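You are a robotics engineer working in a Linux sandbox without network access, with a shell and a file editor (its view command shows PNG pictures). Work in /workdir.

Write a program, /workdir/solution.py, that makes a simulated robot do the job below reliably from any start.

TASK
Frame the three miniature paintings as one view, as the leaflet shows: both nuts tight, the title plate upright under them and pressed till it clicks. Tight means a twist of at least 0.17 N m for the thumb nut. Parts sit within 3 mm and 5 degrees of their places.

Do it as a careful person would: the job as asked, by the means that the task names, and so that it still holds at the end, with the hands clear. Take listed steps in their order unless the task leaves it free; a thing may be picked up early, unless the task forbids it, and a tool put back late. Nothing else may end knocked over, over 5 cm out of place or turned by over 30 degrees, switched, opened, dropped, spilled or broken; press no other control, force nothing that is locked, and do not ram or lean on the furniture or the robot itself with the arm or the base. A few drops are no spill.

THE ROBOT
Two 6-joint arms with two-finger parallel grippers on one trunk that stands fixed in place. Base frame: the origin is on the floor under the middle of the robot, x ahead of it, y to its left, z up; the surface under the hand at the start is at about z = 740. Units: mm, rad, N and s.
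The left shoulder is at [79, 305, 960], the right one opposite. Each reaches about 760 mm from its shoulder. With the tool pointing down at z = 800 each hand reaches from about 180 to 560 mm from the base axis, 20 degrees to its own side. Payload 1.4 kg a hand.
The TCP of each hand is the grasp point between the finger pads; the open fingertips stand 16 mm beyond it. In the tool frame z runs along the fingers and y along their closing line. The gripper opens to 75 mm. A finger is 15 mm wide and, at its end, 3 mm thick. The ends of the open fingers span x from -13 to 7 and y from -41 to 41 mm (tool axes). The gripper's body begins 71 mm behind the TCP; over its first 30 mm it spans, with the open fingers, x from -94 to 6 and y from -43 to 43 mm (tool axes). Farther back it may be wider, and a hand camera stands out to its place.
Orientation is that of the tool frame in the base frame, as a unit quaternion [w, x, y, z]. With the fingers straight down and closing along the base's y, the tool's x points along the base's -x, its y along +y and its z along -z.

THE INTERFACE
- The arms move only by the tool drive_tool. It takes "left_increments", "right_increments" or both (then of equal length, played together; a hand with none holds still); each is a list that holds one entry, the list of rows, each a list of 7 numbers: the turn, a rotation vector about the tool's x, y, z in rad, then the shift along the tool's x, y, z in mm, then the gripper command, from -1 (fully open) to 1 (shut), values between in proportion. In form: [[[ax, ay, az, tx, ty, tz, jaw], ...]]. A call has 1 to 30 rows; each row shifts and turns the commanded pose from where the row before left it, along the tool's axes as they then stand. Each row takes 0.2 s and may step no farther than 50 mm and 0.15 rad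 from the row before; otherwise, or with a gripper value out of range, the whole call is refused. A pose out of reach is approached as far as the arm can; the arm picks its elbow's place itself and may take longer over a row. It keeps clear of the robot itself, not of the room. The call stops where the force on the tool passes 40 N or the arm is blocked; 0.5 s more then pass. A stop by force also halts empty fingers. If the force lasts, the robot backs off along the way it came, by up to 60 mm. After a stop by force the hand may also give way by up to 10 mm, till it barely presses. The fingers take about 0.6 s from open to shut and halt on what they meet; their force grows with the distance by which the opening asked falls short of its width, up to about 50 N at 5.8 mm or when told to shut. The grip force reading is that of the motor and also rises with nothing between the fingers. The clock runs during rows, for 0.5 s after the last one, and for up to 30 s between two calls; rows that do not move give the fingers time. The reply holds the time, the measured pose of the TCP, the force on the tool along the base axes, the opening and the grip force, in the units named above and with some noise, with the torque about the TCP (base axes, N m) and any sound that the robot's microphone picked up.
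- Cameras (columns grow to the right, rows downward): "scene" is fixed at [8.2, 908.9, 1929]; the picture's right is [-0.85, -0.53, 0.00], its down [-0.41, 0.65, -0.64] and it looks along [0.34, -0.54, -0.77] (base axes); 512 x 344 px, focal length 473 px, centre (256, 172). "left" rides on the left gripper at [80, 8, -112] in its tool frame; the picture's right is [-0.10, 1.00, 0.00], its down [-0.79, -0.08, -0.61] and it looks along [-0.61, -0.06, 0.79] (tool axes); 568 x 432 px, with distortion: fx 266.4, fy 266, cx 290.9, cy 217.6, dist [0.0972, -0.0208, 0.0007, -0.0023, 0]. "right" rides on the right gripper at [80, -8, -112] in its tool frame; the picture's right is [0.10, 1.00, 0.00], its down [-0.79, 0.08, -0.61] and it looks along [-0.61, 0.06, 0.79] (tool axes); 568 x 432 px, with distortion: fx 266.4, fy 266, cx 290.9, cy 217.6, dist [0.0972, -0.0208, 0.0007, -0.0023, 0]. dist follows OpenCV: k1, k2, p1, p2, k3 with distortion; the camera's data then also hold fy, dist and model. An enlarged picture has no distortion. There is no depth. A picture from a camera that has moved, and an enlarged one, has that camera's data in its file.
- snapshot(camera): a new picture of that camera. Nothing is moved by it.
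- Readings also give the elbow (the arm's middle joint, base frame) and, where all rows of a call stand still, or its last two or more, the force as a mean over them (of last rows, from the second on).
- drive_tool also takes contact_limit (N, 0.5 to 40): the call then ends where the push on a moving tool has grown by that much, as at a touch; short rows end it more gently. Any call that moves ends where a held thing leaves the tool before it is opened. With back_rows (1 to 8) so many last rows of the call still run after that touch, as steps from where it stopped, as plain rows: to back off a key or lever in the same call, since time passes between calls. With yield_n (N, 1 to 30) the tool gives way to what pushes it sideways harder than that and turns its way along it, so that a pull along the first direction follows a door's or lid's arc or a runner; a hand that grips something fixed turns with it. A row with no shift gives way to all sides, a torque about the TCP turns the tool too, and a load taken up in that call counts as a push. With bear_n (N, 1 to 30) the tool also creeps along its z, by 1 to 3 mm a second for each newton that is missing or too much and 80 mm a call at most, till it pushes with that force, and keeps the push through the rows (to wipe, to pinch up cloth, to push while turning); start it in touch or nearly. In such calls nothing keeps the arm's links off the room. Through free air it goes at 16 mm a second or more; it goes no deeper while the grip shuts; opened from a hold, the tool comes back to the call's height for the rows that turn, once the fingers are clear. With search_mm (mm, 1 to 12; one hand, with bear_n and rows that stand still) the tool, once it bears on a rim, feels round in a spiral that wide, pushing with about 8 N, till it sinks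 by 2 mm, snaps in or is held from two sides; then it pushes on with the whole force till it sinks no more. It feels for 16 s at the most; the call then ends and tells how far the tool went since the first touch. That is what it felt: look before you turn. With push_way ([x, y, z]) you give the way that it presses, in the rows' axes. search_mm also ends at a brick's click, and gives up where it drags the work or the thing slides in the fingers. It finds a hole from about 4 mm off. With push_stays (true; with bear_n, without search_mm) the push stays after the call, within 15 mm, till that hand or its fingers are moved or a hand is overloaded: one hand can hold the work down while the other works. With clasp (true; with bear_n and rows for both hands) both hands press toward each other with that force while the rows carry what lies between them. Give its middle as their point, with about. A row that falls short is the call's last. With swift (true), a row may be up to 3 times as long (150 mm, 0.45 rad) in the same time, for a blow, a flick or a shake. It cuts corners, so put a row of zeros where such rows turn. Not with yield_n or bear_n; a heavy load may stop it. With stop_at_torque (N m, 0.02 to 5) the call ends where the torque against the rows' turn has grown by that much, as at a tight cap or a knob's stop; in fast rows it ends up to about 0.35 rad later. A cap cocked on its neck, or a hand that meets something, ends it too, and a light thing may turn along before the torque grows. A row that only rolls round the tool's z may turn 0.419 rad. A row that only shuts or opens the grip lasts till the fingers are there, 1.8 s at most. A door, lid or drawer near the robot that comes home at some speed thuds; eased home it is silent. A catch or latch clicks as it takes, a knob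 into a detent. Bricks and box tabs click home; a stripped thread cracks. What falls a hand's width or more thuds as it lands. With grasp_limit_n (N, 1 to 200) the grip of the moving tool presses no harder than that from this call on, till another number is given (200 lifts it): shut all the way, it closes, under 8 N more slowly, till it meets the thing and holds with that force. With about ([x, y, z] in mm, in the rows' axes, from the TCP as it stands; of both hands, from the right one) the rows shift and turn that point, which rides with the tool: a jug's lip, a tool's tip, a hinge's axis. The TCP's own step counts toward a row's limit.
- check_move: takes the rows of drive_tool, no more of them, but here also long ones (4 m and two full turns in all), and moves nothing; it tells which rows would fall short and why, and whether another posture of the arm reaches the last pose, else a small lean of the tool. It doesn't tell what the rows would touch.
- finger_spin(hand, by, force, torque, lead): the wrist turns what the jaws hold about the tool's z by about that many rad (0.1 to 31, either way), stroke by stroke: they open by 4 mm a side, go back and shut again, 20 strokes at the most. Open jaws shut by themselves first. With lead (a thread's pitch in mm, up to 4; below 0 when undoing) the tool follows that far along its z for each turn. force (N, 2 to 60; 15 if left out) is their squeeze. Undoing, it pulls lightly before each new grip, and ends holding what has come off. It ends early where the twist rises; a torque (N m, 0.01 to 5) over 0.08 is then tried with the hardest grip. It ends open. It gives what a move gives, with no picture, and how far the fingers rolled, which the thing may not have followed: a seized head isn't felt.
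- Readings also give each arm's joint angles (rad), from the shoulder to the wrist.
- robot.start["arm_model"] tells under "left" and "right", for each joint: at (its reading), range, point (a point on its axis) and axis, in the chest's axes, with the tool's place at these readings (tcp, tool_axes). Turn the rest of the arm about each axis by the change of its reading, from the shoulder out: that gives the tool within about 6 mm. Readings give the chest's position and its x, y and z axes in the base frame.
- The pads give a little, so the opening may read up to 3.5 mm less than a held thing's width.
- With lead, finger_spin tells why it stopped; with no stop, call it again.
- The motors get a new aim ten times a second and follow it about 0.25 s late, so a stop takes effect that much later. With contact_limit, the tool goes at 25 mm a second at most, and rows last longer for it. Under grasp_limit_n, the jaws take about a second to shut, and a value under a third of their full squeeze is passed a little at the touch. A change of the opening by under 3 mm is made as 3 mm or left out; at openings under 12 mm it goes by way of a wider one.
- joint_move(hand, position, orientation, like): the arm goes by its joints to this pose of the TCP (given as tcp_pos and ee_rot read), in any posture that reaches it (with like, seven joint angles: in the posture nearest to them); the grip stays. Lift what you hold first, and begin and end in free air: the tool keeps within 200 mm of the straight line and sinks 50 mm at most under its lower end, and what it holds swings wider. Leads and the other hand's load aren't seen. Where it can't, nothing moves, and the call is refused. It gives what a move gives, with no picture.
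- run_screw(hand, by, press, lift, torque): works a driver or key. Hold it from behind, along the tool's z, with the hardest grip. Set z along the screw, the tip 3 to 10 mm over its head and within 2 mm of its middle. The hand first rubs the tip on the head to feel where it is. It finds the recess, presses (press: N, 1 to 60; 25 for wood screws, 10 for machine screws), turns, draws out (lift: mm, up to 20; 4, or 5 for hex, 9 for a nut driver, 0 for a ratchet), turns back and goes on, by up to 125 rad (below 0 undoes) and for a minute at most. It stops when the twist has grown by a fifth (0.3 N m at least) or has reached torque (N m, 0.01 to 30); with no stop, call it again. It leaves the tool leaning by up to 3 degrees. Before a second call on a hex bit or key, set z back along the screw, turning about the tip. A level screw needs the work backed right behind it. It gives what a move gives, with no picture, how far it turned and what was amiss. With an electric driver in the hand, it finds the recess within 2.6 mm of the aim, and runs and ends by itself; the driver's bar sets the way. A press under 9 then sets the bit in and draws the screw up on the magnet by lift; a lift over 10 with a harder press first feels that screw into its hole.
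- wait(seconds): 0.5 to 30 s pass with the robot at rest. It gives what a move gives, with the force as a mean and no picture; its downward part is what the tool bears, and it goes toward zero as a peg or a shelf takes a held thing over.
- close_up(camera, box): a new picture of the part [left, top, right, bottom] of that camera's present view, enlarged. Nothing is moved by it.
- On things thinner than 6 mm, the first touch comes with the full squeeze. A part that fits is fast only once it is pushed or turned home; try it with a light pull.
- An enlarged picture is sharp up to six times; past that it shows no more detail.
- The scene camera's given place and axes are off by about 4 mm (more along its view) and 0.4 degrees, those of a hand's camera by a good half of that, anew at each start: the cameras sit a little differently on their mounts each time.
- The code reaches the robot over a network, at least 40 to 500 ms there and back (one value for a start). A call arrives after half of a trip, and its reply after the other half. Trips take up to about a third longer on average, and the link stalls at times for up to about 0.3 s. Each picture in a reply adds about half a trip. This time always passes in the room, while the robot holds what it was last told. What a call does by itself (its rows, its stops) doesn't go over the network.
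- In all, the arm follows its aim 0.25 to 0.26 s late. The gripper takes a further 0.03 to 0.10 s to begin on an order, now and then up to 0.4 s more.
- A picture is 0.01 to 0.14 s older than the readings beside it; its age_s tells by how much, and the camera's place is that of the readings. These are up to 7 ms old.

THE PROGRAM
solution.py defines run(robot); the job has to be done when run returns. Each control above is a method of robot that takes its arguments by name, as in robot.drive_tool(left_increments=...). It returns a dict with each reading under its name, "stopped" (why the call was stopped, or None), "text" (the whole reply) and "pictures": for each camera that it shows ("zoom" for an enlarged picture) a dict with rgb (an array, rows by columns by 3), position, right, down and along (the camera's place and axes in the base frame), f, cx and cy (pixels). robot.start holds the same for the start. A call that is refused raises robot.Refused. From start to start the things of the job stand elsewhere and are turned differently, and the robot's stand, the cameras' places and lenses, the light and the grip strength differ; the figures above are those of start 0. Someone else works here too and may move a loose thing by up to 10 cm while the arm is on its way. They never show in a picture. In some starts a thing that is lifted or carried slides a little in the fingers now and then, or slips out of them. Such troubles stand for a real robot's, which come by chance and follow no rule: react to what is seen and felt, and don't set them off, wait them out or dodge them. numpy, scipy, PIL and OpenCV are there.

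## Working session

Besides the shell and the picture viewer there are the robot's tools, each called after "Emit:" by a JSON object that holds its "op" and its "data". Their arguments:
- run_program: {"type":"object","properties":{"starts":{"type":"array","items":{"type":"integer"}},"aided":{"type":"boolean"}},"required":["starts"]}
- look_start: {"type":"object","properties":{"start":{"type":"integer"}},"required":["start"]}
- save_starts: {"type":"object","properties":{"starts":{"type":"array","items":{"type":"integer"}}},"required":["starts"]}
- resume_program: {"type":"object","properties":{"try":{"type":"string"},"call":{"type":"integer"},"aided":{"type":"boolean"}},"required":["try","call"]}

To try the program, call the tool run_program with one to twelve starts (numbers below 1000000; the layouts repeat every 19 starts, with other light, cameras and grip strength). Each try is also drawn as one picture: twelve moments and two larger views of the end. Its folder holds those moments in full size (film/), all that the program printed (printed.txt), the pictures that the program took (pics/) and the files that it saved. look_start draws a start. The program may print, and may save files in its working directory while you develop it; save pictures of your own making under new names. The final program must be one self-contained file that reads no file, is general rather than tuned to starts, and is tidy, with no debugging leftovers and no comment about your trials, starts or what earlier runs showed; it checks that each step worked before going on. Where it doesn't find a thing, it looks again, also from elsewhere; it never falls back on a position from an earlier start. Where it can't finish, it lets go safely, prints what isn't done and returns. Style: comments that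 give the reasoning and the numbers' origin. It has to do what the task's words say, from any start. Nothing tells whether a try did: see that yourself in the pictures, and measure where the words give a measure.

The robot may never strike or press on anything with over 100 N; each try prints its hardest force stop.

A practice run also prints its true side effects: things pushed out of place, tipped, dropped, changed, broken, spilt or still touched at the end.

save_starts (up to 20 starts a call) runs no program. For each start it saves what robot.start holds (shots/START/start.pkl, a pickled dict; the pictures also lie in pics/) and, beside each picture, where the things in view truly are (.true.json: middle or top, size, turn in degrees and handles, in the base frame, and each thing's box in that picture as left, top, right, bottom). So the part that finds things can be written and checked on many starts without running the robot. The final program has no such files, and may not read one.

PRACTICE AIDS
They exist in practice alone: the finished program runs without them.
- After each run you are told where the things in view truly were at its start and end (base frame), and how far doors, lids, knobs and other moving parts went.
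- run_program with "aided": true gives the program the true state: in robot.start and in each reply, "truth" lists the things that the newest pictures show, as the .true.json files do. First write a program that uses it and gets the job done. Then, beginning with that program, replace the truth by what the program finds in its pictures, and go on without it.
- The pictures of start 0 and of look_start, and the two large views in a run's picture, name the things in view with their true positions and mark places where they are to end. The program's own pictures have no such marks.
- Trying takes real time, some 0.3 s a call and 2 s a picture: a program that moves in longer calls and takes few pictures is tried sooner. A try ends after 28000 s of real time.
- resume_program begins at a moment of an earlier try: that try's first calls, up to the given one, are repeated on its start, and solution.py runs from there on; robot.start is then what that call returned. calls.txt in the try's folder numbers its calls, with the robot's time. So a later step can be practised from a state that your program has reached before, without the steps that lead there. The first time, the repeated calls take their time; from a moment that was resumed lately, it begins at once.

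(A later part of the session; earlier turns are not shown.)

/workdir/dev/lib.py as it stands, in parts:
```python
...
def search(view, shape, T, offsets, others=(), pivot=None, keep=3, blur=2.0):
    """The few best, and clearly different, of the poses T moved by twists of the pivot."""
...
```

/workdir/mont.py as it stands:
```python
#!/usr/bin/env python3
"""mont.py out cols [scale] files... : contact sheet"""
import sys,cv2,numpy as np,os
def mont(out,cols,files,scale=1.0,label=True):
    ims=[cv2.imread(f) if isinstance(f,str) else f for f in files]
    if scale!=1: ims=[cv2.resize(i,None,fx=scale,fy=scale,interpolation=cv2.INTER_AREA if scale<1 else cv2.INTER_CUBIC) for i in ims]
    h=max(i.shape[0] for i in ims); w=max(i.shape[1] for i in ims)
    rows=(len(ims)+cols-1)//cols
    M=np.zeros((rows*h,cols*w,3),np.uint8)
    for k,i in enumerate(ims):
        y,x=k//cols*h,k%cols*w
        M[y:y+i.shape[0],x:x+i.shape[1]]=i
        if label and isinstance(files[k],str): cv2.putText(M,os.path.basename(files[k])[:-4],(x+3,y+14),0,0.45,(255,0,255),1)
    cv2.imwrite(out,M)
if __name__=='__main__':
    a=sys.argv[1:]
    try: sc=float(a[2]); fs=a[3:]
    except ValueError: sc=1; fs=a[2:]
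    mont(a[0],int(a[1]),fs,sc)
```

View /tmp/a.jpg

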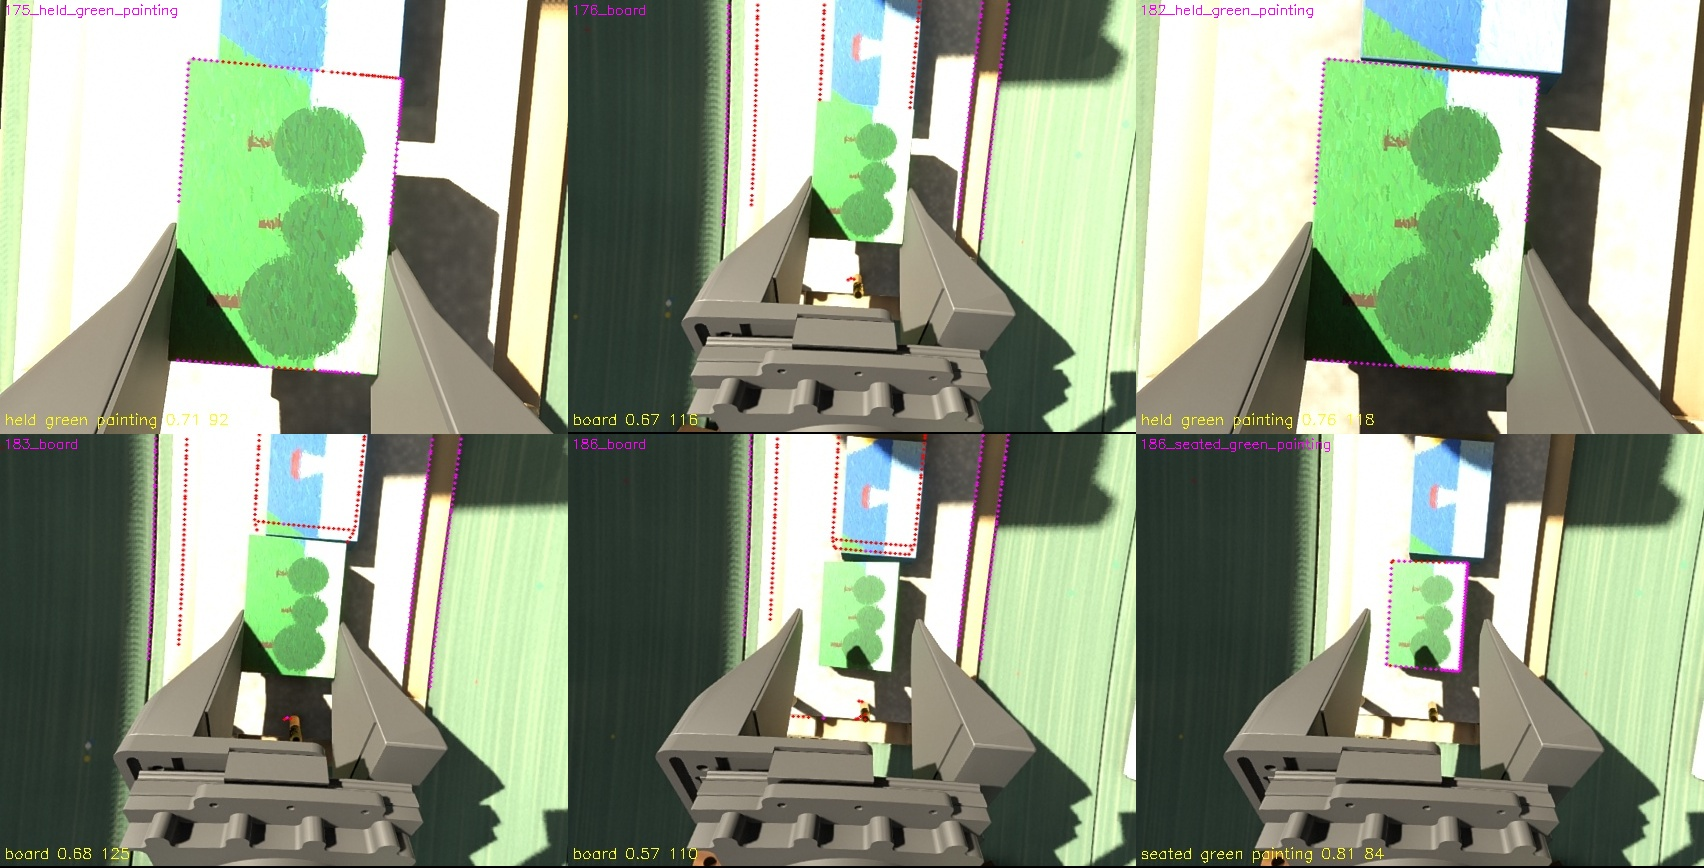

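```bash
cd /workdir; cat > dev/lg.sh <<'E'
#!/bin/bash
# lg.sh RUN FROM_PATTERN [lines]
python3 - "$@" <<'P'
import sys,re
t=open('/workdir/runs/%s/log.txt'%sys.argv[1]).read()
t=re.sub(r'\n \[',' [',t)
L=[l for l in t.split('\n') if not re.search(r' route | sight |STATE',l)]
k=next((i for i,l in enumerate(L) if re.search(sys.argv[2],l)),0)
for l in L[k:k+int((sys.argv+[60])[3])]: print(re.sub(r' +',' ',l[5:])[:170])
P
E
chmod +x dev/lg.sh; dev/lg.sh 028_start38 'board 0' 14; grep " board " runs/028_start38/log.txt | cut -c1-80 | sed -n '3,30p'
```

```text
#29 board 0.49 0 [595.0 -10.0 740.0 | 0.0 0.0 -86.0]
#29 board 0.40 0 [600.0 -547.5 740.0 | 0.0 0.0 -94.0]
#29 board 0.38 0 [572.5 297.5 740.0 | 0.0 0.0 -86.0]
#29 board 0.75 2 [581.5 2.5 738.3 | -0.9 0.1 -89.8]
#35 misfit [1.26 1.47 3.07 1.64 1.59]
#42 board 0.74 2 [571.3 7.3 740.0 | -1.2 0.1 -87.2]
#42 misfit [2.03 2.21]
#42 find plain rail 0.64 [393.4 170.9 -0.1 | -0.0 -0.1 28.0]
#42 find marked rail 0.28 [-361.2 135.2 -0.0 | -0.1 0.1 -1.3]
#42 find yellow painting 0.26 [379.9 -25.6 -0.2 | 0.0 0.0 -2.0]
#42 find blue painting 0.47 [282.2 -217.5 -0.7 | -0.1 0.0 5.8]
#42 find green painting 0.31 [-334.2 -23.3 0.1 | 0.0 0.1 -20.5]
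#42 find plate 0.18 [-464.1 -381.5 0.0 | -0.0 0.0 -0.4]
#42 find left rail 0.56 [268.2 -45.1 -2.9 | 0.1 -0.3 77.3]
  62 #29 board 0.38 0 [572.5 297.5 740.0 | 0.0 0.0 -86.0]
  64 #29 board 0.75 2 [581.5 2.5 738.3 | -0.9 0.1 -89.8]
 103 #42 board 0.74 2 [571.3 7.3 740.0 | -1.2 0.1 -87.2]
 203 #74 board 0.33 92 [0.3 -0.9 3.7 | 1.1 1.3 -0.2]
 211 #78 board 0.19 78 [-0.0 1.1 -0.4 | 0.5 0.2 0.2]
 221 #83 board 0.22 102 [0.4 1.1 -0.4 | 0.4 0.3 0.4]
 224 #86 board 0.28 85 [-0.3 1.4 -2.4 | 1.2 -1.0 -0.4]
 298 #113 board 0.46 71 [0.8 -3.6 1.0 | 1.2 0.8 0.7]
 311 #118 board 0.44 68 [-0.1 0.6 0.8 | 0.5 0.3 0.4]
 323 #123 board 0.46 72 [0.2 -0.5 3.0 | 0.6 0.1 0.3]
 329 #126 board 0.47 68 [1.0 0.6 1.1 | 0.6 0.0 0.3]
 348 #134 board 0.46 71 [0.9 1.0 2.7 | 0.2 0.2 0.3]
 352 #137 board 0.48 84 [-0.5 1.0 1.2 | 0.5 0.7 0.6]
 407 #162 board 0.62 126 [11.4 -0.6 -8.0 | 0.2 -0.1 0.2]
 421 #167 board 0.67 117 [3.8 -2.8 -5.3 | 0.2 -0.6 0.0]
 432 #172 board 0.66 119 [2.4 -1.1 -1.0 | 0.2 -0.6 0.3]
 442 #176 board 0.67 116 [0.7 -0.9 -1.0 | 0.0 -0.5 -0.0]
 458 #183 board 0.68 125 [-0.3 -1.1 0.7 | -0.2 -0.3 0.0]
 462 #186 board 0.57 110 [2.7 1.0 -1.3 | 0.1 -0.3 0.2]
```

```bash
cd /workdir; dev/lg.sh 028_start39 '===== plain' 62
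```

```text
#156 ===== plain rail
#156 PLAN plain rail ('left', True, '3.0', '[-89.9 -1.4 26.8 | 172.0 35.0 -180.0]', '[0.0 54.0 14.8 | 0.0 0.0 0.0]')
#159 look plain rail 0.61 121 [3.1 1.1 0.2 | 0.1 -0.7 -0.5]
#160 arrive [-1.77 1.79 2.92] 2.5
#161 arrive [-0.63 -0.77 -0.45] 1.0
#163 gripped plain rail 21.1 [-0.32 3.33 1.29]
#166 held 0.51 77 14 3 [-1.6 8.5 1.9 | 6.7 -0.6 4.7]
#167 board 0.47 141 [-1.7 -0.8 0.1 | -0.1 -0.7 -0.1]
#167 to goal [-5.0 7.8 34.9 | 6.5 0.7 4.6]
#168 arrive [ -7.05 -10.5 -24.35] 12.8
#169 arrive [-4.5 -4.12 -4.67] 6.2
#170 arrive [ -8.6 -10.03 -22.24] 13.6
#171 held 0.47 77 14 3 [-1.8 8.5 -1.5 | 5.6 -0.1 4.6]
#172 board 0.47 192 [-3.3 2.6 1.0 | 0.1 -0.1 0.1]
#172 to goal [-4.1 -4.2 17.9 | -1.1 0.5 0.2]
#173 arrive [-3.93 -2.29 0.77] 4.7
#174 arrive [-2.37 -2.19 -3.12] 3.3
#175 arrive [-1.19 -2.22 -3.16] 2.9
#176 held 0.40 62 14 3 [-1.4 9.2 2.4 | 6.0 -1.9 4.9]
#177 board 0.51 156 [-0.9 0.8 1.2 | 0.0 -0.2 0.1]
#177 to goal [1.4 0.6 30.2 | 0.8 -1.6 0.7]
#178 arrive [-3.17 -6.79 -2.78] 7.9
#179 arrive [-3.88 -7.66 0.48] 8.9
#180 arrive [-2.69 -6.9 -4.94] 8.1
#181 held 0.47 73 14 3 [-2.3 9.9 7.5 | 7.8 -3.9 5.1]
#182 board 0.45 175 [-1.1 0.9 0.2 | -0.1 -0.1 0.0]
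#182 to goal [-3.2 -5.5 25.2 | 1.8 -2.2 0.1]
#183 arrive [-10.28 -16.65 -3.39] 19.9
#184 arrive [-11.74 -16.72 -5.97] 20.4
#185 arrive [-10.65 -14.76 -0.75] 18.4
#186 level 16.2 [[-12.02 -15.32 15.15] [-12.02 -14.27 13.39]] [-6. 4.2 0.4]
#187 level 10.8 [[-11.85 -15. 9.96] [-11.86 -13.95 7.89]] [ 0.8 -0.3 -0.3]
#188 level 5.4 [[-10.4 -15.05 6.86] [-10.4 -14.59 6.48]] [-3. 2.4 0. ]
#189 level 0.0 [[ -7.4 -15.22 1.31] [ -7.41 -14.72 3.19]] [-7.1 4.7 1.6]
#190 pushed [[ -7.56 -15.4 -2.85] [ -7.56 -14.89 -1.6 ]] [-0.6 -0.6 1.6]
#193 held 0.46 64 14 3 [-2.6 9.4 11.5 | 7.4 -6.0 4.8]
#194 board 0.42 185 [0.1 1.7 0.8 | 0.2 -0.4 0.1]
#194 to goal [-6.4 -13.6 5.0 | -0.3 -2.5 0.5]
#194 heights [-0.96 11.05]
#196 held 0.45 68 14 3 [-0.9 8.7 3.9 | 6.3 -3.7 4.6]
#197 board 0.40 164 [-0.9 2.2 0.4 | 0.4 0.0 -0.1]
#197 to goal [-10.9 -22.0 15.9 | -1.6 0.6 -0.0]
#198 arrive [-11.4 -14.83 -9.16] 19.2
#199 arrive [-10.97 -14.75 0.56] 18.4
#200 arrive [-4.7 -7.79 18.15] 9.3
#201 held 0.44 66 14 3 [-0.6 8.3 2.4 | 6.1 -3.2 4.4]
#202 board 0.48 171 [0.3 0.6 1.0 | 0.1 0.0 -0.0]
#202 to goal [-5.5 -9.7 34.8 | 0.8 -0.3 -0.3]
#203 arrive [-6.19 -8.26 -6.57] 10.6
#204 arrive [-7.6 -8.61 10.87] 11.8
#205 arrive [ -5.68 -12.72 0.63] 14.1
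#206 held 0.48 74 14 3 [-1.0 8.9 -0.0 | 6.4 -1.1 4.8]
#207 board 0.45 188 [-0.5 0.6 0.6 | 0.0 -0.0 0.1]
#207 to goal [-3.9 -11.2 23.3 | 0.2 1.5 -0.0]
#208 arrive [ -5.83 -11.33 -11.81] 12.8
#209 arrive [-3.22 -6.04 4.57] 6.9
#210 arrive [-3.09 -6.13 1.71] 7.0
#211 held 0.47 75 14 3 [-1.5 8.0 -1.5 | 6.1 -0.6 4.5]
#212 board 0.50 174 [0.4 1.4 -0.3 | 0.0 -0.1 -0.1]
#212 to goal [-1.8 -8.1 25.6 | 0.1 0.2 -0.5]
#213 arrive [-2.82 -6.15 -0.36] 7.7
#214 arrive [-1.69 -1.27 4.48] 2.4
```

```bash
cd /workdir; ./mont.py /tmp/a.jpg 3 runs/028_start39/fits/{159,166,167,181,182,194}*.jpg; cat dev/c1.py; ./py dev/c1.py 028_start39 166 186 | cut -c1-200
```

```text
from lib import *
import sys
L,arms=replay(sys.argv[1]); lo,hi=int(sys.argv[2]),int(sys.argv[3])
for c in L['calls']:
    if lo<=c['n']<=hi:
        a=arms[c['hand']]; qc,st=inverse(inv(a.foot)@c['aim'])
        print(c['n'],len(c['rows']),'cmd',qc/DEG,'lag',(qc-c['q'])/DEG,'left %.1f'%st,'F',np.array(c['reply'][a.name+'_force']),[l for l in c['reply']['text'].split('\n') if 'reach' in l])
168 17 cmd [-32.53  81.27  15.48  62.55 -30.41 -54.27] lag [-0.16 -2.44  2.47 -1.33  0.52 -0.07] left 0.1 F [-1.9  0.5 -1.3] []
169 12 cmd [-32.68  78.82  17.95  61.22 -29.9  -54.35] lag [-0.2  -2.48  4.14 -2.26  0.23  0.03] left 0.3 F [ 0.  -0.1 -1.4] []
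170 9 cmd [-32.71  78.8   19.12  60.57 -30.1  -54.28] lag [-0.23 -4.39  5.95 -3.72  0.03 -0.07] left 0.6 F [-0.6  0.6 -2.8] []
173 9 cmd [-32.95  77.71  19.12  59.25 -29.58 -54.29] lag [-0.18 -2.56  5.03 -3.38 -0.26  0.08] left 0.6 F [0.6 0.1 0.2] []
174 6 cmd [-32.95  77.62  20.51  57.85 -30.15 -54.21] lag [-0.06 -3.16  6.53 -4.26 -0.83  0.1 ] left 0.9 F [-0.6  0.5  0.4] []
175 7 cmd [-32.87  77.24  21.48  57.29 -30.55 -54.2 ] lag [ 0.02 -1.89  3.89 -2.7  -0.94 -0.11] left 1.2 F [-4.1  2.5  0.6] []
178 7 cmd [-33.21  77.04  21.48  58.67 -29.53 -54.85] lag [-0.1  -0.53  0.57 -0.75 -0.32 -0.24] left 1.2 F [-2.2  1.1  1. ] []
179 7 cmd [-33.21  79.45  16.05  61.86 -29.2  -55.19] lag [-0.04 -0.36  0.63 -1.05 -0.22 -0.18] left 0.1 F [-0.2  0.3  1.9] []
180 6 cmd [-33.17  79.57  16.09  61.65 -29.12 -55.15] lag [-0.06 -1.73  2.29 -1.26  0.2  -0.03] left 0.1 F [-0.5  0.   0.6] []
183 8 cmd [-33.47  79.5   16.26  64.29 -28.47 -55.46] lag [-0.18  1.41 -3.45  1.38  0.34 -0.06] left 0.1 F [0.6 0.4 0. ] []
184 7 cmd [-33.59  79.79  15.33  65.03 -27.88 -55.31] lag [-0.08  1.87 -4.78  2.12 -0.11 -0.02] left 0.0 F [ 1.3 -0.4 -1.3] []
185 7 cmd [-33.51  78.45  17.88  63.8  -28.2  -55.29] lag [ 0.01  0.87 -1.95  0.89 -0.48 -0.11] left 0.3 F [-0.8  2.4 -0.5] []
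186 5 cmd [-33.52  79.4   17.88  62.84 -28.19 -55.28] lag [-0.11  1.71 -3.89  1.54 -0.42 -0.11] left 0.3 F [-6.   4.2  0.4] []
```

View /tmp/a.jpg

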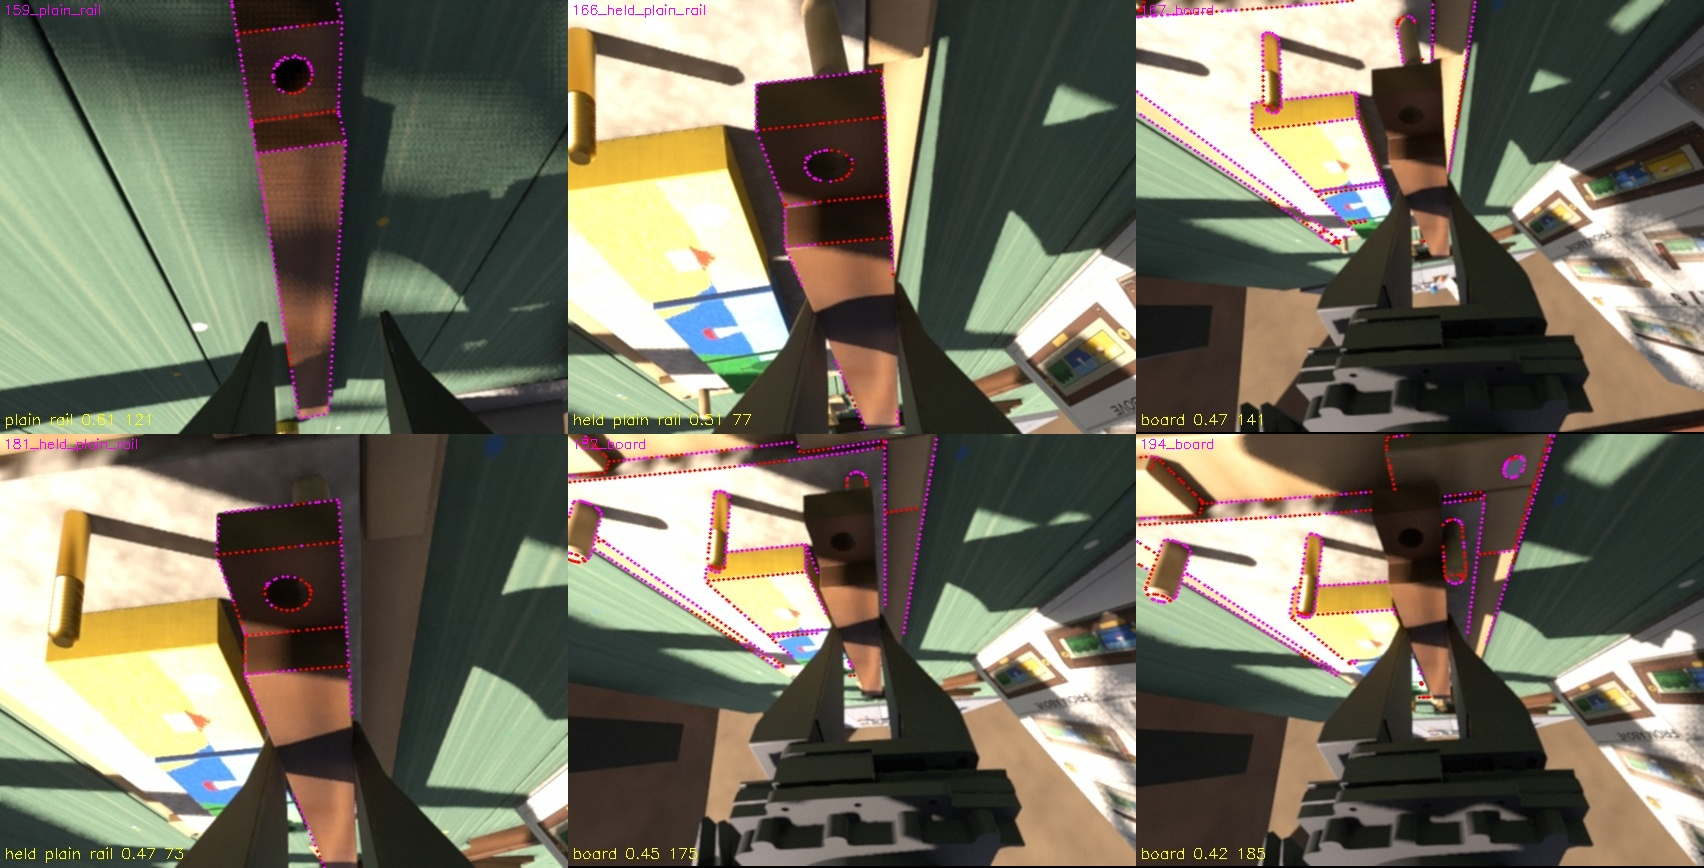

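```bash
cd /workdir; for s in 40 41 42 44; do echo == $s; grep -h "PLAN\|SETBACK\|DRAG\|gripped\|SEATED" runs/028_start$s/log.txt | sed 's/^ *[0-9]* //; s/  */ /g' | cut -c1-150; done
```

```text
== 40
#42 PLAN yellow painting ('left', True, '1.6', '[-18.4 0.0 20.4 | 180.0 45.0 180.0]', '[-76.0 0.0 14.8 | 0.0 0.0 0.0]')
#49 gripped yellow painting 49.0 [-0.06 0.62 -0.26]
#76 SEATED yellow painting 0.78 48 [1.5 0.3 -1.6 | 0.2 0.3 -0.0]
#76 PLAN blue painting None
#76 DRAG blue painting right 4.4 [ 92.42 -66.75 0. ]
#84 PLAN blue painting None
#84 DRAG blue painting right 1.4 [ 12.26 -40.17 0. ]
#91 PLAN blue painting ('right', True, '0.9', '[15.3 -0.0 21.5 | 180.0 25.0 -0.0]', '[0.0 0.0 14.8 | 0.0 0.0 0.0]')
#100 gripped blue painting 49.0 [ 0.03 1.08 -0.78]
#130 SEATED blue painting 0.81 53 [-0.7 0.1 -0.7 | -0.3 0.2 -0.4]
#130 PLAN green painting ('right', True, '0.3', '[-0.1 0.0 20.6 | 180.0 5.0 -0.0]', '[76.0 0.0 14.8 | 0.0 0.0 0.0]')
#136 gripped green painting 49.0 [-1.32 0.57 -0.96]
#155 SEATED green painting 0.80 85 [-1.5 -0.1 -1.8 | 0.1 1.0 -0.2]
#155 PLAN plain rail ('left', True, '4.4', '[-91.3 -1.4 25.3 | 172.0 45.0 180.0]', '[0.0 54.0 14.8 | 0.0 0.0 0.0]')
#163 gripped plain rail 21.3 [ 0.65 0.99 -1.07]
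#164 SETBACK the plain rail slipped out
#169 PLAN plain rail None
#169 DRAG plain rail right 6.3 [ -9.39 -161.73 0. ]
#178 PLAN plain rail ('left', True, '4.3', '[-91.3 -1.4 25.3 | 172.0 45.0 180.0]', '[0.0 54.0 14.8 | 0.0 0.0 0.0]')
#186 gripped plain rail 21.3 [-0.33 -0.36 -0.8 ]
#364 SETBACK the plain rail would not go on
#372 PLAN plain rail ('left', True, '4.5', '[-91.3 -1.4 25.3 | 172.0 45.0 180.0]', '[0.0 54.0 14.8 | 0.0 0.0 0.0]')
#376 PLAN plain rail ('right', True, '5.0', '[-74.9 0.0 21.2 | 180.0 35.0 180.0]', '[0.0 54.0 14.8 | 0.0 0.0 180.0]')
#386 gripped plain rail 21.7 [-0.06 -0.75 1. ]
#455 SEATED plain rail 0.45 39 [1.7 0.6 -0.9 | 0.1 -0.3 -0.1]
#455 PLAN marked rail ('left', True, '1.1', '[-89.9 0.0 21.2 | 180.0 35.0 180.0]', '[0.0 -54.0 14.8 | 0.0 0.0 0.0]')
#463 gripped marked rail 21.3 [ 1.13 0.21 -0.45]
#599 SETBACK the marked rail would not go on
#606 PLAN marked rail ('left', True, '1.2', '[-89.9 0.0 21.2 | 180.0 35.0 180.0]', '[0.0 -54.0 14.8 | 0.0 0.0 0.0]')
#612 gripped marked rail 21.3 [ 0.35 1.21 -1.03]
#613 SETBACK the marked rail slipped out
#618 PLAN marked rail ('right', True, '2.2', '[-86.6 1.4 28.7 | -172.0 15.0 -180.0]', '[0.0 -54.0 14.8 | 0.0 0.0 180.0]')
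#624 gripped marked rail 21.7 [ 1.1 -0.99 1.05]
#651 SEATED marked rail 0.52 79 [0.4 0.4 -0.5 | -0.5 -0.1 -0.0]
#651 PLAN left rail ('left', True, '2.2', '[-20.4 1.4 28.3 | -172.0 20.0 -180.0]', '[-140.0 0.0 14.8 | 0.0 0.0 90.0]')
#660 gripped left rail 20.9 [1.91 0.15 0.22]
#694 SEATED left rail 0.34 33 [0.7 0.7 -0.2 | 0.6 0.3 0.3]
#694 PLAN right rail ('right', True, '0.3', '[-0.8 0.0 21.0 | 180.0 10.0 180.0]', '[140.0 0.0 14.8 | 0.0 0.0 90.0]')
#700 gripped right rail 21.7 [ 1.05 1.35 -0.8 ]
#725 SEATED right rail 0.36 38 [-0.3 0.2 -1.4 | -1.2 0.7 0.1]
#725 PLAN left nut ('left', True, '3.0', '[4.0 -1.1 21.0 | 180.0 30.0 -15.0]', '[-140.0 0.0 40.8 | 0.0 0.0 -33.0]')
#736 gripped left nut 22.8 [-0.11 -0.96 -1.1 ]
#837 SEATED left nut 0.53 49 [-0.4 -0.3 1.5 | 4.9 4.9 0.1]
#837 PLAN right nut ('left', False, '4.2', '[2.3 -2.3 21.0 | 180.0 25.0 -45.0]', '[-150.0 -165.0 0.0 | 0.0 0.0 -140.0]')
#843 gripped right nut 22.8 [-0.56 -1.16 -4.47]
#851 PLAN right nut ('right', True, '1.2', '[-1.0 -0.3 19.5 | 180.0 0.0 15.0]', '[140.0 0.0 40.8 | 0.0 0.0 15.0]')
#858 gripped right nut 22.8 [-0.47 0.13 -1.72]
#934 SEATED right nut 0.74 66 [1.3 0.5 -3.3 | -1.0 1.3 0.0]
#934 PLAN plate ('right', True, '0.9', '[12.4 0.0 31.6 | 180.0 -20.0 180.0]', '[0.0 -54.0 18.8 | 0.0 0.0 0.0]')
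#940 gripped plate 14.1 [-0.56 0.45 -1.67]
#967 SEATED plate 0.65 31 [-0.5 -0.8 0.5 | 0.4 0.5 0.0]
#982 SEATED plate 0.63 21 [0.0 0.6 -0.5 | -1.0 -0.4 0.7]
== 41
#42 PLAN yellow painting ('right', True, '0.2', '[-1.0 0.0 20.0 | 180.0 0.0 -0.0]', '[-76.0 0.0 14.8 | 0.0 0.0 0.0]')
#50 gripped yellow painting 49.1 [ 0.58 -0.2 0.11]
#75 SEATED yellow painting 0.71 49 [-0.1 0.1 -1.5 | 0.7 -0.5 0.1]
#75 PLAN blue painting ('right', True, '0.4', '[15.6 0.0 20.7 | 180.0 -15.0 180.0]', '[0.0 0.0 14.8 | 0.0 0.0 0.0]')
#80 gripped blue painting 49.5 [ 1.25 -1.12 0.28]
#106 SEATED blue painting 0.62 39 [-0.5 -0.1 -0.3 | -0.7 -1.6 -0.3]
#106 PLAN green painting ('right', True, '0.2', '[-1.0 0.0 20.0 | 180.0 0.0 -0.0]', '[76.0 0.0 14.8 | 0.0 0.0 0.0]')
#112 gripped green painting 49.3 [ 0.6 -0.67 -0.53]
#138 SEATED green painting 0.68 70 [-0.9 0.1 -2.1 | 0.5 1.6 0.5]
#138 PLAN plain rail ('left', False, '4.0', '[-1.0 1.4 28.8 | 172.0 0.0 -0.0]', '[-300.0 -115.0 0.0 | 0.0 0.0 160.0]')
#145 gripped plain rail 0.0 [0.29 0.54 0.24]
#145 SETBACK the fingers missed the plain rail
#148 PLAN plain rail ('left', False, '4.1', '[-0.7 1.4 28.8 | -172.0 10.0 -180.0]', '[-300.0 -115.0 0.0 | 0.0 0.0 140.0]')
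#154 gripped plain rail 21.2 [ 1.15 -1.05 0.08]
#161 PLAN plain rail ('right', True, '0.2', '[-69.0 0.0 20.0 | 180.0 0.0 180.0]', '[0.0 54.0 14.8 | 0.0 0.0 180.0]')
#168 gripped plain rail 21.6 [-2.08 0.02 -2.06]
#223 SEATED plain rail 0.33 41 [-0.5 -0.1 -3.1 | -2.6 2.2 0.3]
#223 SETBACK the plain rail does not lie right
#226 PLAN plain rail ('right', True, '0.2', '[-69.9 0.0 20.6 | 180.0 5.0 180.0]', '[0.0 54.0 14.8 | 0.0 0.0 180.0]')
#232 gripped plain rail 21.6 [-0.26 -0.79 0.17]
#293 SEATED plain rail 0.42 48 [1.0 1.5 -5.3 | -1.3 0.6 0.2]
#293 SETBACK the plain rail does not lie right
#296 PLAN plain rail ('right', True, '1.9', '[-69.0 1.4 28.8 | -172.0 0.0 180.0]', '[0.0 54.0 14.8 | 0.0 0.0 180.0]')
#302 gripped plain rail 21.9 [-1.23 -1.01 1.41]
#335 SEATED plain rail 0.40 48 [1.5 0.9 -3.7 | -1.3 -0.4 0.0]
#335 SETBACK the plain rail does not lie right
#338 PLAN plain rail ('right', True, '0.8', '[67.3 -0.0 20.6 | 180.0 -10.0 -0.0]', '[0.0 54.0 14.8 | 0.0 0.0 0.0]')
#344 gripped plain rail 21.6 [-0.47 -0.54 1.63]
#376 SEATED plain rail 0.39 41 [0.7 -1.2 -5.8 | 1.5 -0.0 0.1]
#376 SETBACK the plain rail does not lie right
== 42
#42 PLAN yellow painting ('left', False, '3.2', '[12.8 -0.0 21.0 | 180.0 10.0 -0.0]', '[-270.0 -165.0 0.0 | 0.0 0.0 -60.0]')
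#46 PLAN yellow painting ('left', False, '3.1', '[-1.0 0.0 20.0 | 180.0 0.0 -0.0]', '[-270.0 -165.0 0.0 | 0.0 0.0 -60.0]')
#52 gripped yellow painting 49.2 [ 1.04 0.06 -1.49]
#59 PLAN yellow painting ('right', True, '0.4', '[13.6 -0.0 21.3 | 180.0 15.0 -0.0]', '[-76.0 0.0 14.8 | 0.0 0.0 0.0]')
#66 gripped yellow painting 49.2 [-0.23 0.21 0.29]
#94 SEATED yellow painting 0.72 45 [0.2 0.4 -1.2 | 0.1 0.1 0.2]
#100 PLAN blue painting ('right', True, '0.3', '[1.9 0.0 20.3 | 180.0 -5.0 180.0]', '[0.0 0.0 14.8 | 0.0 0.0 0.0]')
#104 PLAN blue painting ('right', True, '0.3', '[1.9 0.0 20.3 | 180.0 -5.0 180.0]', '[0.0 0.0 14.8 | 0.0 0.0 0.0]')
#110 gripped blue painting 49.2 [-0.24 0.81 0.45]
#133 SEATED blue painting 0.70 38 [-3.4 0.4 -0.9 | 0.9 0.7 -0.7]
#133 SETBACK the blue painting does not lie right
#136 PLAN blue painting ('right', True, '0.3', '[-0.1 0.0 20.6 | 180.0 5.0 -0.0]', '[0.0 0.0 14.8 | 0.0 0.0 0.0]')
#142 gripped blue painting 49.3 [ 0.84 -1.15 -1.05]
#171 SEATED blue painting 0.77 54 [0.0 0.6 -0.1 | 0.8 0.9 -0.1]
#171 PLAN green painting ('right', True, '0.8', '[-15.3 0.0 21.5 | 180.0 25.0 180.0]', '[76.0 0.0 14.8 | 0.0 0.0 0.0]')
#177 gripped green painting 49.3 [ 0.28 0.38 -0.67]
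#204 SEATED green painting 0.90 68 [0.9 -0.3 -1.6 | -0.1 -0.5 -0.5]
#204 PLAN plain rail ('left', False, '4.7', '[1.0 0.0 20.0 | 180.0 0.0 180.0]', '[-240.0 -190.0 0.0 | 0.0 0.0 100.0]')
#211 gripped plain rail 21.6 [-1.49 -0.76 -0.6 ]
#218 PLAN plain rail ('right', True, '1.9', '[-65.6 0.0 20.6 | 180.0 -20.0 180.0]', '[0.0 54.0 14.8 | 0.0 0.0 0.0]')
#225 gripped plain rail 21.5 [-0.78 0.12 -1.49]
#256 SEATED plain rail 0.49 52 [1.1 -0.9 6.8 | 1.8 -2.5 -0.4]
#256 SETBACK the plain rail does not lie right
#259 PLAN plain rail ('right', True, '1.9', '[69.9 -1.4 28.8 | -172.0 5.0 0.0]', '[0.0 54.0 14.8 | 0.0 0.0 0.0]')
#266 gripped plain rail 21.8 [-0.58 -1.3 1.12]
#298 SEATED plain rail 0.53 56 [-0.4 -0.1 1.7 | -0.4 1.1 -0.0]
#298 PLAN marked rail None
#298 DRAG marked rail right 22.6 [-29.43 -97.66 0. ]
#305 PLAN marked rail None
#305 DRAG marked rail right 5.7 [ 3.53 -77.92 0. ]
#313 PLAN marked rail ('right', True, '3.9', '[-67.3 2.8 26.6 | -164.0 -10.0 180.0]', '[0.0 -54.0 14.8 | 0.0 0.0 180.0]')
#319 gripped marked rail 21.5 [-0.62 -1.83 3.08]
#346 SEATED marked rail 0.58 79 [-0.3 0.0 -0.3 | 1.0 -0.7 -0.1]
#346 PLAN left rail ('left', False, '3.1', '[1.0 0.0 20.0 | 180.0 0.0 180.0]', '[-360.0 -265.0 0.0 | 0.0 0.0 0.0]')
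#353 gripped left rail 21.7 [-0.67 1.43 -0.85]
#360 PLAN left rail ('right', True, '0.5', '[19.6 -0.0 21.3 | 180.0 15.0 -0.0]', '[-140.0 0.0 14.8 | 0.0 0.0 -90.0]')
#367 gripped left rail 21.4 [ 0.58 0.02 -1.12]
#479 SEATED left rail 0.40 33 [-0.8 0.8 -1.7 | 1.3 -0.6 -0.0]
#479 PLAN right rail ('right', True, '0.3', '[-18.8 0.0 21.0 | 180.0 10.0 180.0]', '[140.0 0.0 14.8 | 0.0 0.0 90.0]')
#485 gripped right rail 21.4 [-0.4 0.57 0.49]
#542 SEATED right rail 0.39 35 [0.7 -0.1 -1.4 | -0.3 0.4 0.1]
#542 PLAN left nut ('left', True, '3.1', '[-2.8 -4.9 20.4 | -180.0 40.0 -120.0]', '[-140.0 0.0 40.8 | 0.0 0.0 48.0]')
#549 gripped left nut 22.7 [-0.62 0.71 0.14]
#734 SEATED left nut 0.65 51 [0.3 1.0 2.8 | 0.7 -0.6 -0.0]
#734 SETBACK the left nut does not lie right
#789 SEATED left nut 0.59 58 [-0.3 -1.4 1.8 | 4.5 2.7 0.0]
#789 PLAN right nut ('right', True, '1.4', '[1.4 -0.8 20.8 | 180.0 15.0 -30.0]', '[140.0 0.0 40.8 | 0.0 0.0 42.0]')
#797 gripped right nut 22.8 [-0.45 -0.39 -2.17]
#923 SETBACK the right nut would not go on
#930 PLAN right nut ('right', True, '1.4', '[-0.7 -0.7 19.5 | 180.0 0.0 45.0]', '[140.0 0.0 40.8 | 0.0 0.0 -27.0]')
#936 gripped right nut 22.1 [-0.76 -1.55 -0.98]
#1128 SEATED right nut 0.79 72 [0.7 1.1 -4.7 | -0.7 0.4 -0.1]
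#1128 PLAN plate ('right', True, '1.1', '[-2.5 0.0 32.5 | 180.0 20.0 180.0]', '[0.0 -54.0 18.8 | 0.0 0.0 0.0]')
#1136 gripped plate 13.7 [-0.26 -0.56 -0.43]
#1187 SEATED plate 0.75 25 [-0.6 2.4 1.4 | -1.4 -1.1 -0.4]
#1187 SETBACK the plate does not lie right
#1190 PLAN plate ('right', True, '0.3', '[-0.1 0.0 31.6 | 180.0 5.0 -0.0]', '[0.0 -54.0 18.8 | 0.0 0.0 0.0]')
#1196 gripped plate 14.0 [ 0.39 -0.91 0. ]
#1223 SEATED plate 0.90 25 [0.3 2.1 0.6 | -2.0 1.1 0.3]
#1223 SETBACK the plate does not lie right
#1226 PLAN plate ('right', True, '0.3', '[-1.0 0.0 31.0 | 180.0 0.0 -0.0]', '[0.0 -54.0 18.8 | 0.0 0.0 0.0]')
#1232 gripped plate 14.0 [ 0.43 0.99 -0.66]
#1259 SEATED plate 0.78 23 [0.5 1.0 1.0 | -1.1 1.7 0.5]
#1275 SEATED plate 0.83 26 [1.4 1.3 1.9 | -1.6 1.2 0.3]
#1275 SETBACK the plate did not click in
#1294 SEATED plate 0.71 24 [1.0 0.8 2.0 | -0.4 3.0 0.2]
#1294 SETBACK the plate did not click in
#1311 SEATED plate 0.72 33 [-0.4 0.2 -2.4 | -0.7 2.2 -0.4]
== 44
#42 PLAN yellow painting ('right', True, '1.4', '[-9.5 0.0 21.5 | 180.0 20.0 -0.0]', '[-76.0 0.0 14.8 | 0.0 0.0 0.0]')
#49 gripped yellow painting 49.2 [-0.47 1.44 -0.23]
#81 SEATED yellow painting 0.80 61 [-0.1 0.3 -1.4 | 0.4 -0.4 0.1]
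#81 PLAN blue painting ('right', True, '0.6', '[13.6 -0.0 21.3 | 180.0 15.0 -0.0]', '[0.0 0.0 14.8 | 0.0 0.0 0.0]')
#87 gripped blue painting 49.2 [1.16 0.91 0.72]
#114 SEATED blue painting 0.84 55 [-0.6 -0.3 -0.7 | -0.2 0.4 -0.0]
#114 PLAN green painting ('left', True, '1.9', '[-17.7 0.0 20.9 | 180.0 40.0 180.0]', '[76.0 0.0 14.8 | 0.0 0.0 0.0]')
#121 gripped green painting 49.2 [-0.11 -1. 0.34]
#138 SEATED green painting 0.62 39 [1.5 -0.1 -1.7 | 0.3 -0.0 0.3]
#138 PLAN plain rail None
#138 DRAG plain rail left 6.1 [-48.17 -61.35 0. ]
#145 PLAN plain rail ('left', False, '6.0', '[-31.8 2.8 26.7 | 164.0 -5.0 0.0]', '[-300.0 -265.0 0.0 | 0.0 0.0 0.0]')
#152 gripped plain rail 21.3 [ 0.56 -2.02 4.06]
#160 PLAN plain rail ('right', True, '0.5', '[86.6 -0.0 21.3 | 180.0 15.0 -0.0]', '[0.0 54.0 14.8 | 0.0 0.0 0.0]')
#162 SETBACK the right arm was stopped: out of reach, approached as far as the arm can: row 23 (row 23: the arm would meet the robot's body; short by 
#165 PLAN plain rail ('right', True, '0.5', '[86.6 -0.0 21.3 | 180.0 15.0 -0.0]', '[0.0 54.0 14.8 | 0.0 0.0 0.0]')
#166 SETBACK the right arm was stopped: out of reach, approached as far as the arm can: row 1 (row 1: the arm would meet the robot's body; short by 5.
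#169 PLAN plain rail ('right', True, '0.5', '[86.6 -0.0 21.3 | 180.0 15.0 -0.0]', '[0.0 54.0 14.8 | 0.0 0.0 0.0]')
#175 gripped plain rail 21.0 [ 0.64 0.81 13.7 ]
#203 SEATED plain rail 0.48 59 [-1.5 -0.0 -2.9 | -0.4 0.4 -0.1]
#203 PLAN marked rail ('right', True, '0.3', '[69.9 -0.0 20.6 | 180.0 5.0 -0.0]', '[0.0 -54.0 14.8 | 0.0 0.0 0.0]')
#210 gripped marked rail 21.6 [-1.62 -0.25 -0.18]
#240 SEATED marked rail 0.57 77 [-0.9 -0.6 0.0 | -0.6 0.3 0.1]
#240 PLAN left rail ('left', True, '2.0', '[0.7 -1.4 28.8 | -172.0 10.0 0.0]', '[-140.0 0.0 14.8 | 0.0 0.0 -90.0]')
#245 PLAN left rail ('left', True, '0.5', '[-0.8 0.0 21.0 | 180.0 10.0 180.0]', '[-140.0 0.0 14.8 | 0.0 0.0 90.0]')
#251 gripped left rail 21.6 [ 0.1 1.99 -0.83]
#277 SEATED left rail 0.44 43 [0.9 -0.1 -2.6 | -0.2 0.4 0.2]
#277 PLAN right rail ('right', True, '3.7', '[-1.0 2.8 26.9 | 164.0 0.0 0.0]', '[140.0 0.0 14.8 | 0.0 0.0 -90.0]')
#284 gripped right rail 21.3 [ 1.96 -2.44 4.22]
#305 SEATED right rail 0.50 51 [-0.8 -0.2 -1.6 | -0.4 0.6 0.0]
#305 PLAN left nut ('left', True, '1.2', '[-0.0 0.1 20.1 | 180.0 5.0 -75.0]', '[-140.0 0.0 40.8 | 0.0 0.0 69.0]')
#311 gripped left nut 22.2 [1.59 0.33 0.38]
#388 SEATED left nut 0.55 50 [-0.8 0.8 2.6 | -6.5 -0.9 0.1]
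#388 PLAN right nut ('right', True, '2.2', '[4.3 -2.5 20.7 | 180.0 35.0 -30.0]', '[140.0 0.0 40.8 | 0.0 0.0 54.0]')
#398 gripped right nut 22.2 [-0.88 1.88 0.22]
#476 SEATED right nut 0.84 76 [-0.5 1.4 -2.9 | -1.5 -0.2 -0.1]
#476 PLAN plate ('right', True, '0.1', '[-1.0 0.0 31.0 | 180.0 0.0 -0.0]', '[0.0 -54.0 18.8 | 0.0 0.0 0.0]')
#483 gripped plate 13.8 [ 0.86 0.65 -0.21]
#500 SEATED plate 0.63 19 [-1.0 0.3 -0.4 | -0.3 1.2 -0.3]
#515 SEATED plate 0.50 21 [-0.5 0.4 -2.4 | -0.5 1.5 -1.2]
```

View /workdir/runs/028_start40/film.png

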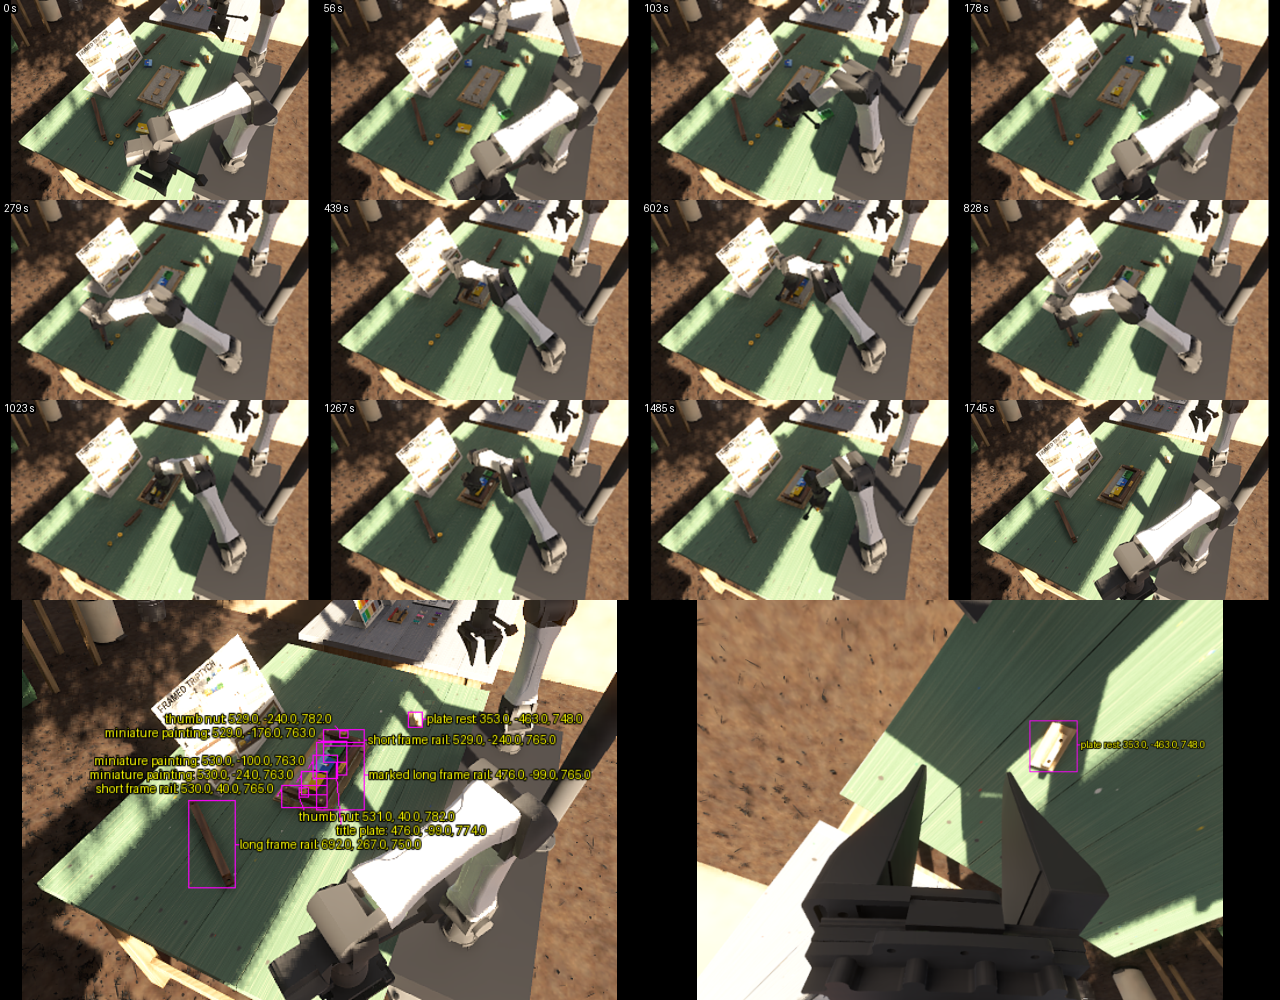

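```bash
cd /workdir; dev/lg.sh 028_start40 '===== plain' 500 | grep -v "arrive\|level\|pushed" | awk 'NR<36 || /find|PLAN|SETB|look|SEAT|gripped/' | head -80
```

```text
#155 ===== plain rail
#155 PLAN plain rail ('left', True, '4.4', '[-91.3 -1.4 25.3 | 172.0 45.0 180.0]', '[0.0 54.0 14.8 | 0.0 0.0 0.0]')
#158 look plain rail 0.59 116 [0.3 -1.0 -0.4 | 0.2 0.1 -0.1]
#163 gripped plain rail 21.3 [ 0.65 0.99 -1.07]
#164 STOP left stopped in row 6 (left hand): the held thing left the tool; the commanded pose is now the measured one
#164 TEXT ['stopped in row 6 (left hand): the held thing left the tool; the commanded pose is now the measured one']
#164 SETBACK the plain rail slipped out
#169 find plain rail 0.61 [-375.8 200.2 0.2 | 0.0 0.1 55.2]
#169 PLAN plain rail None
#169 DRAG plain rail right 6.3 [ -9.39 -161.73 0. ]
#172 look plain rail 0.59 86 [-0.0 -1.9 -3.0 | -0.1 -0.2 -0.3]
#178 find plain rail 0.68 [369.6 71.1 -0.3 | 0.0 0.0 2.9]
#178 PLAN plain rail ('left', True, '4.3', '[-91.3 -1.4 25.3 | 172.0 45.0 180.0]', '[0.0 54.0 14.8 | 0.0 0.0 0.0]')
#181 look plain rail 0.61 115 [0.6 -0.3 -0.7 | 0.2 0.0 -0.1]
#186 gripped plain rail 21.3 [-0.33 -0.36 -0.8 ]
#189 held 0.49 64 14 3 [1.3 11.7 2.6 | 5.8 -0.5 6.3]
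#190 board 0.57 214 [-0.3 -0.0 -0.1 | -0.1 -0.1 -0.1]
#190 to goal [-0.6 12.3 41.2 | 6.4 -0.3 6.3]
#194 held 0.57 88 14 3 [1.1 10.8 2.2 | 5.4 -0.5 6.0]
#195 board 0.47 232 [-1.0 3.7 0.5 | -0.2 0.1 0.0]
#195 to goal [-10.2 -24.7 14.9 | -0.7 -0.2 -0.4]
#199 held 0.45 68 14 3 [1.3 11.1 3.3 | 5.6 -0.9 6.1]
#200 board 0.05 17 [-0.1 1.9 -2.8 | 0.2 0.1 -0.4]
#200 to goal [2.0 -0.4 66.5 | 5.4 -3.6 -0.2]
#204 held 0.47 73 14 3 [1.3 11.0 3.5 | 5.5 -1.1 6.0]
#205 board 0.05 16 [1.9 -1.7 -0.8 | 0.2 -0.3 -0.2]
#205 to goal [0.6 -4.7 62.3 | 4.7 -3.2 -0.5]
#217 held 0.48 76 14 3 [2.3 10.5 5.5 | 5.8 -2.7 5.7]
#218 board 0.56 245 [-1.0 1.2 0.8 | -0.1 0.1 -0.2]
#218 to goal [-7.7 -15.3 37.5 | 0.9 -3.0 0.7]
#218 heights [30.29 44.74]
#220 held 0.59 91 14 3 [1.9 10.3 5.7 | 5.3 -2.6 5.7]
#221 board 0.50 236 [-2.2 1.7 1.8 | -0.1 -0.0 0.1]
#221 to goal [-15.2 -31.0 15.4 | -2.2 -0.4 0.1]
#225 held 0.56 87 14 3 [1.9 10.4 7.4 | 5.6 -3.5 5.6]
#364 SETBACK the plain rail would not go on
#372 PLAN plain rail ('left', True, '4.5', '[-91.3 -1.4 25.3 | 172.0 45.0 180.0]', '[0.0 54.0 14.8 | 0.0 0.0 0.0]')
#374 look plain rail 0.11 22 [8.3 6.5 2.1 | 0.0 0.2 3.3]
#376 find plain rail 0.66 [-368.6 168.1 0.2 | 0.0 0.2 55.0]
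#376 PLAN plain rail ('right', True, '5.0', '[-74.9 0.0 21.2 | 180.0 35.0 180.0]', '[0.0 54.0 14.8 | 0.0 0.0 180.0]')
#379 look plain rail 0.59 107 [1.1 0.8 -0.6 | -0.1 -0.2 0.2]
#386 gripped plain rail 21.7 [-0.06 -0.75 1. ]
#455 SEATED plain rail 0.45 39 [1.7 0.6 -0.9 | 0.1 -0.3 -0.1]
#455 PLAN marked rail ('left', True, '1.1', '[-89.9 0.0 21.2 | 180.0 35.0 180.0]', '[0.0 -54.0 14.8 | 0.0 0.0 0.0]')
#458 look marked rail 0.53 127 [0.9 -0.3 -0.4 | -0.0 0.1 -0.1]
#463 gripped marked rail 21.3 [ 1.13 0.21 -0.45]
#599 SETBACK the marked rail would not go on
#606 PLAN marked rail ('left', True, '1.2', '[-89.9 0.0 21.2 | 180.0 35.0 180.0]', '[0.0 -54.0 14.8 | 0.0 0.0 0.0]')
#608 look marked rail 0.54 123 [1.4 0.3 -0.9 | 0.2 0.2 -0.3]
#612 gripped marked rail 21.3 [ 0.35 1.21 -1.03]
#613 SETBACK the marked rail slipped out
#618 find marked rail 0.45 [-371.1 160.3 0.0 | 0.0 0.1 53.8]
#618 PLAN marked rail ('right', True, '2.2', '[-86.6 1.4 28.7 | -172.0 15.0 -180.0]', '[0.0 -54.0 14.8 | 0.0 0.0 180.0]')
#621 look marked rail 0.56 129 [2.2 1.4 -1.4 | -0.1 -0.0 0.1]
#624 gripped marked rail 21.7 [ 1.1 -0.99 1.05]
```

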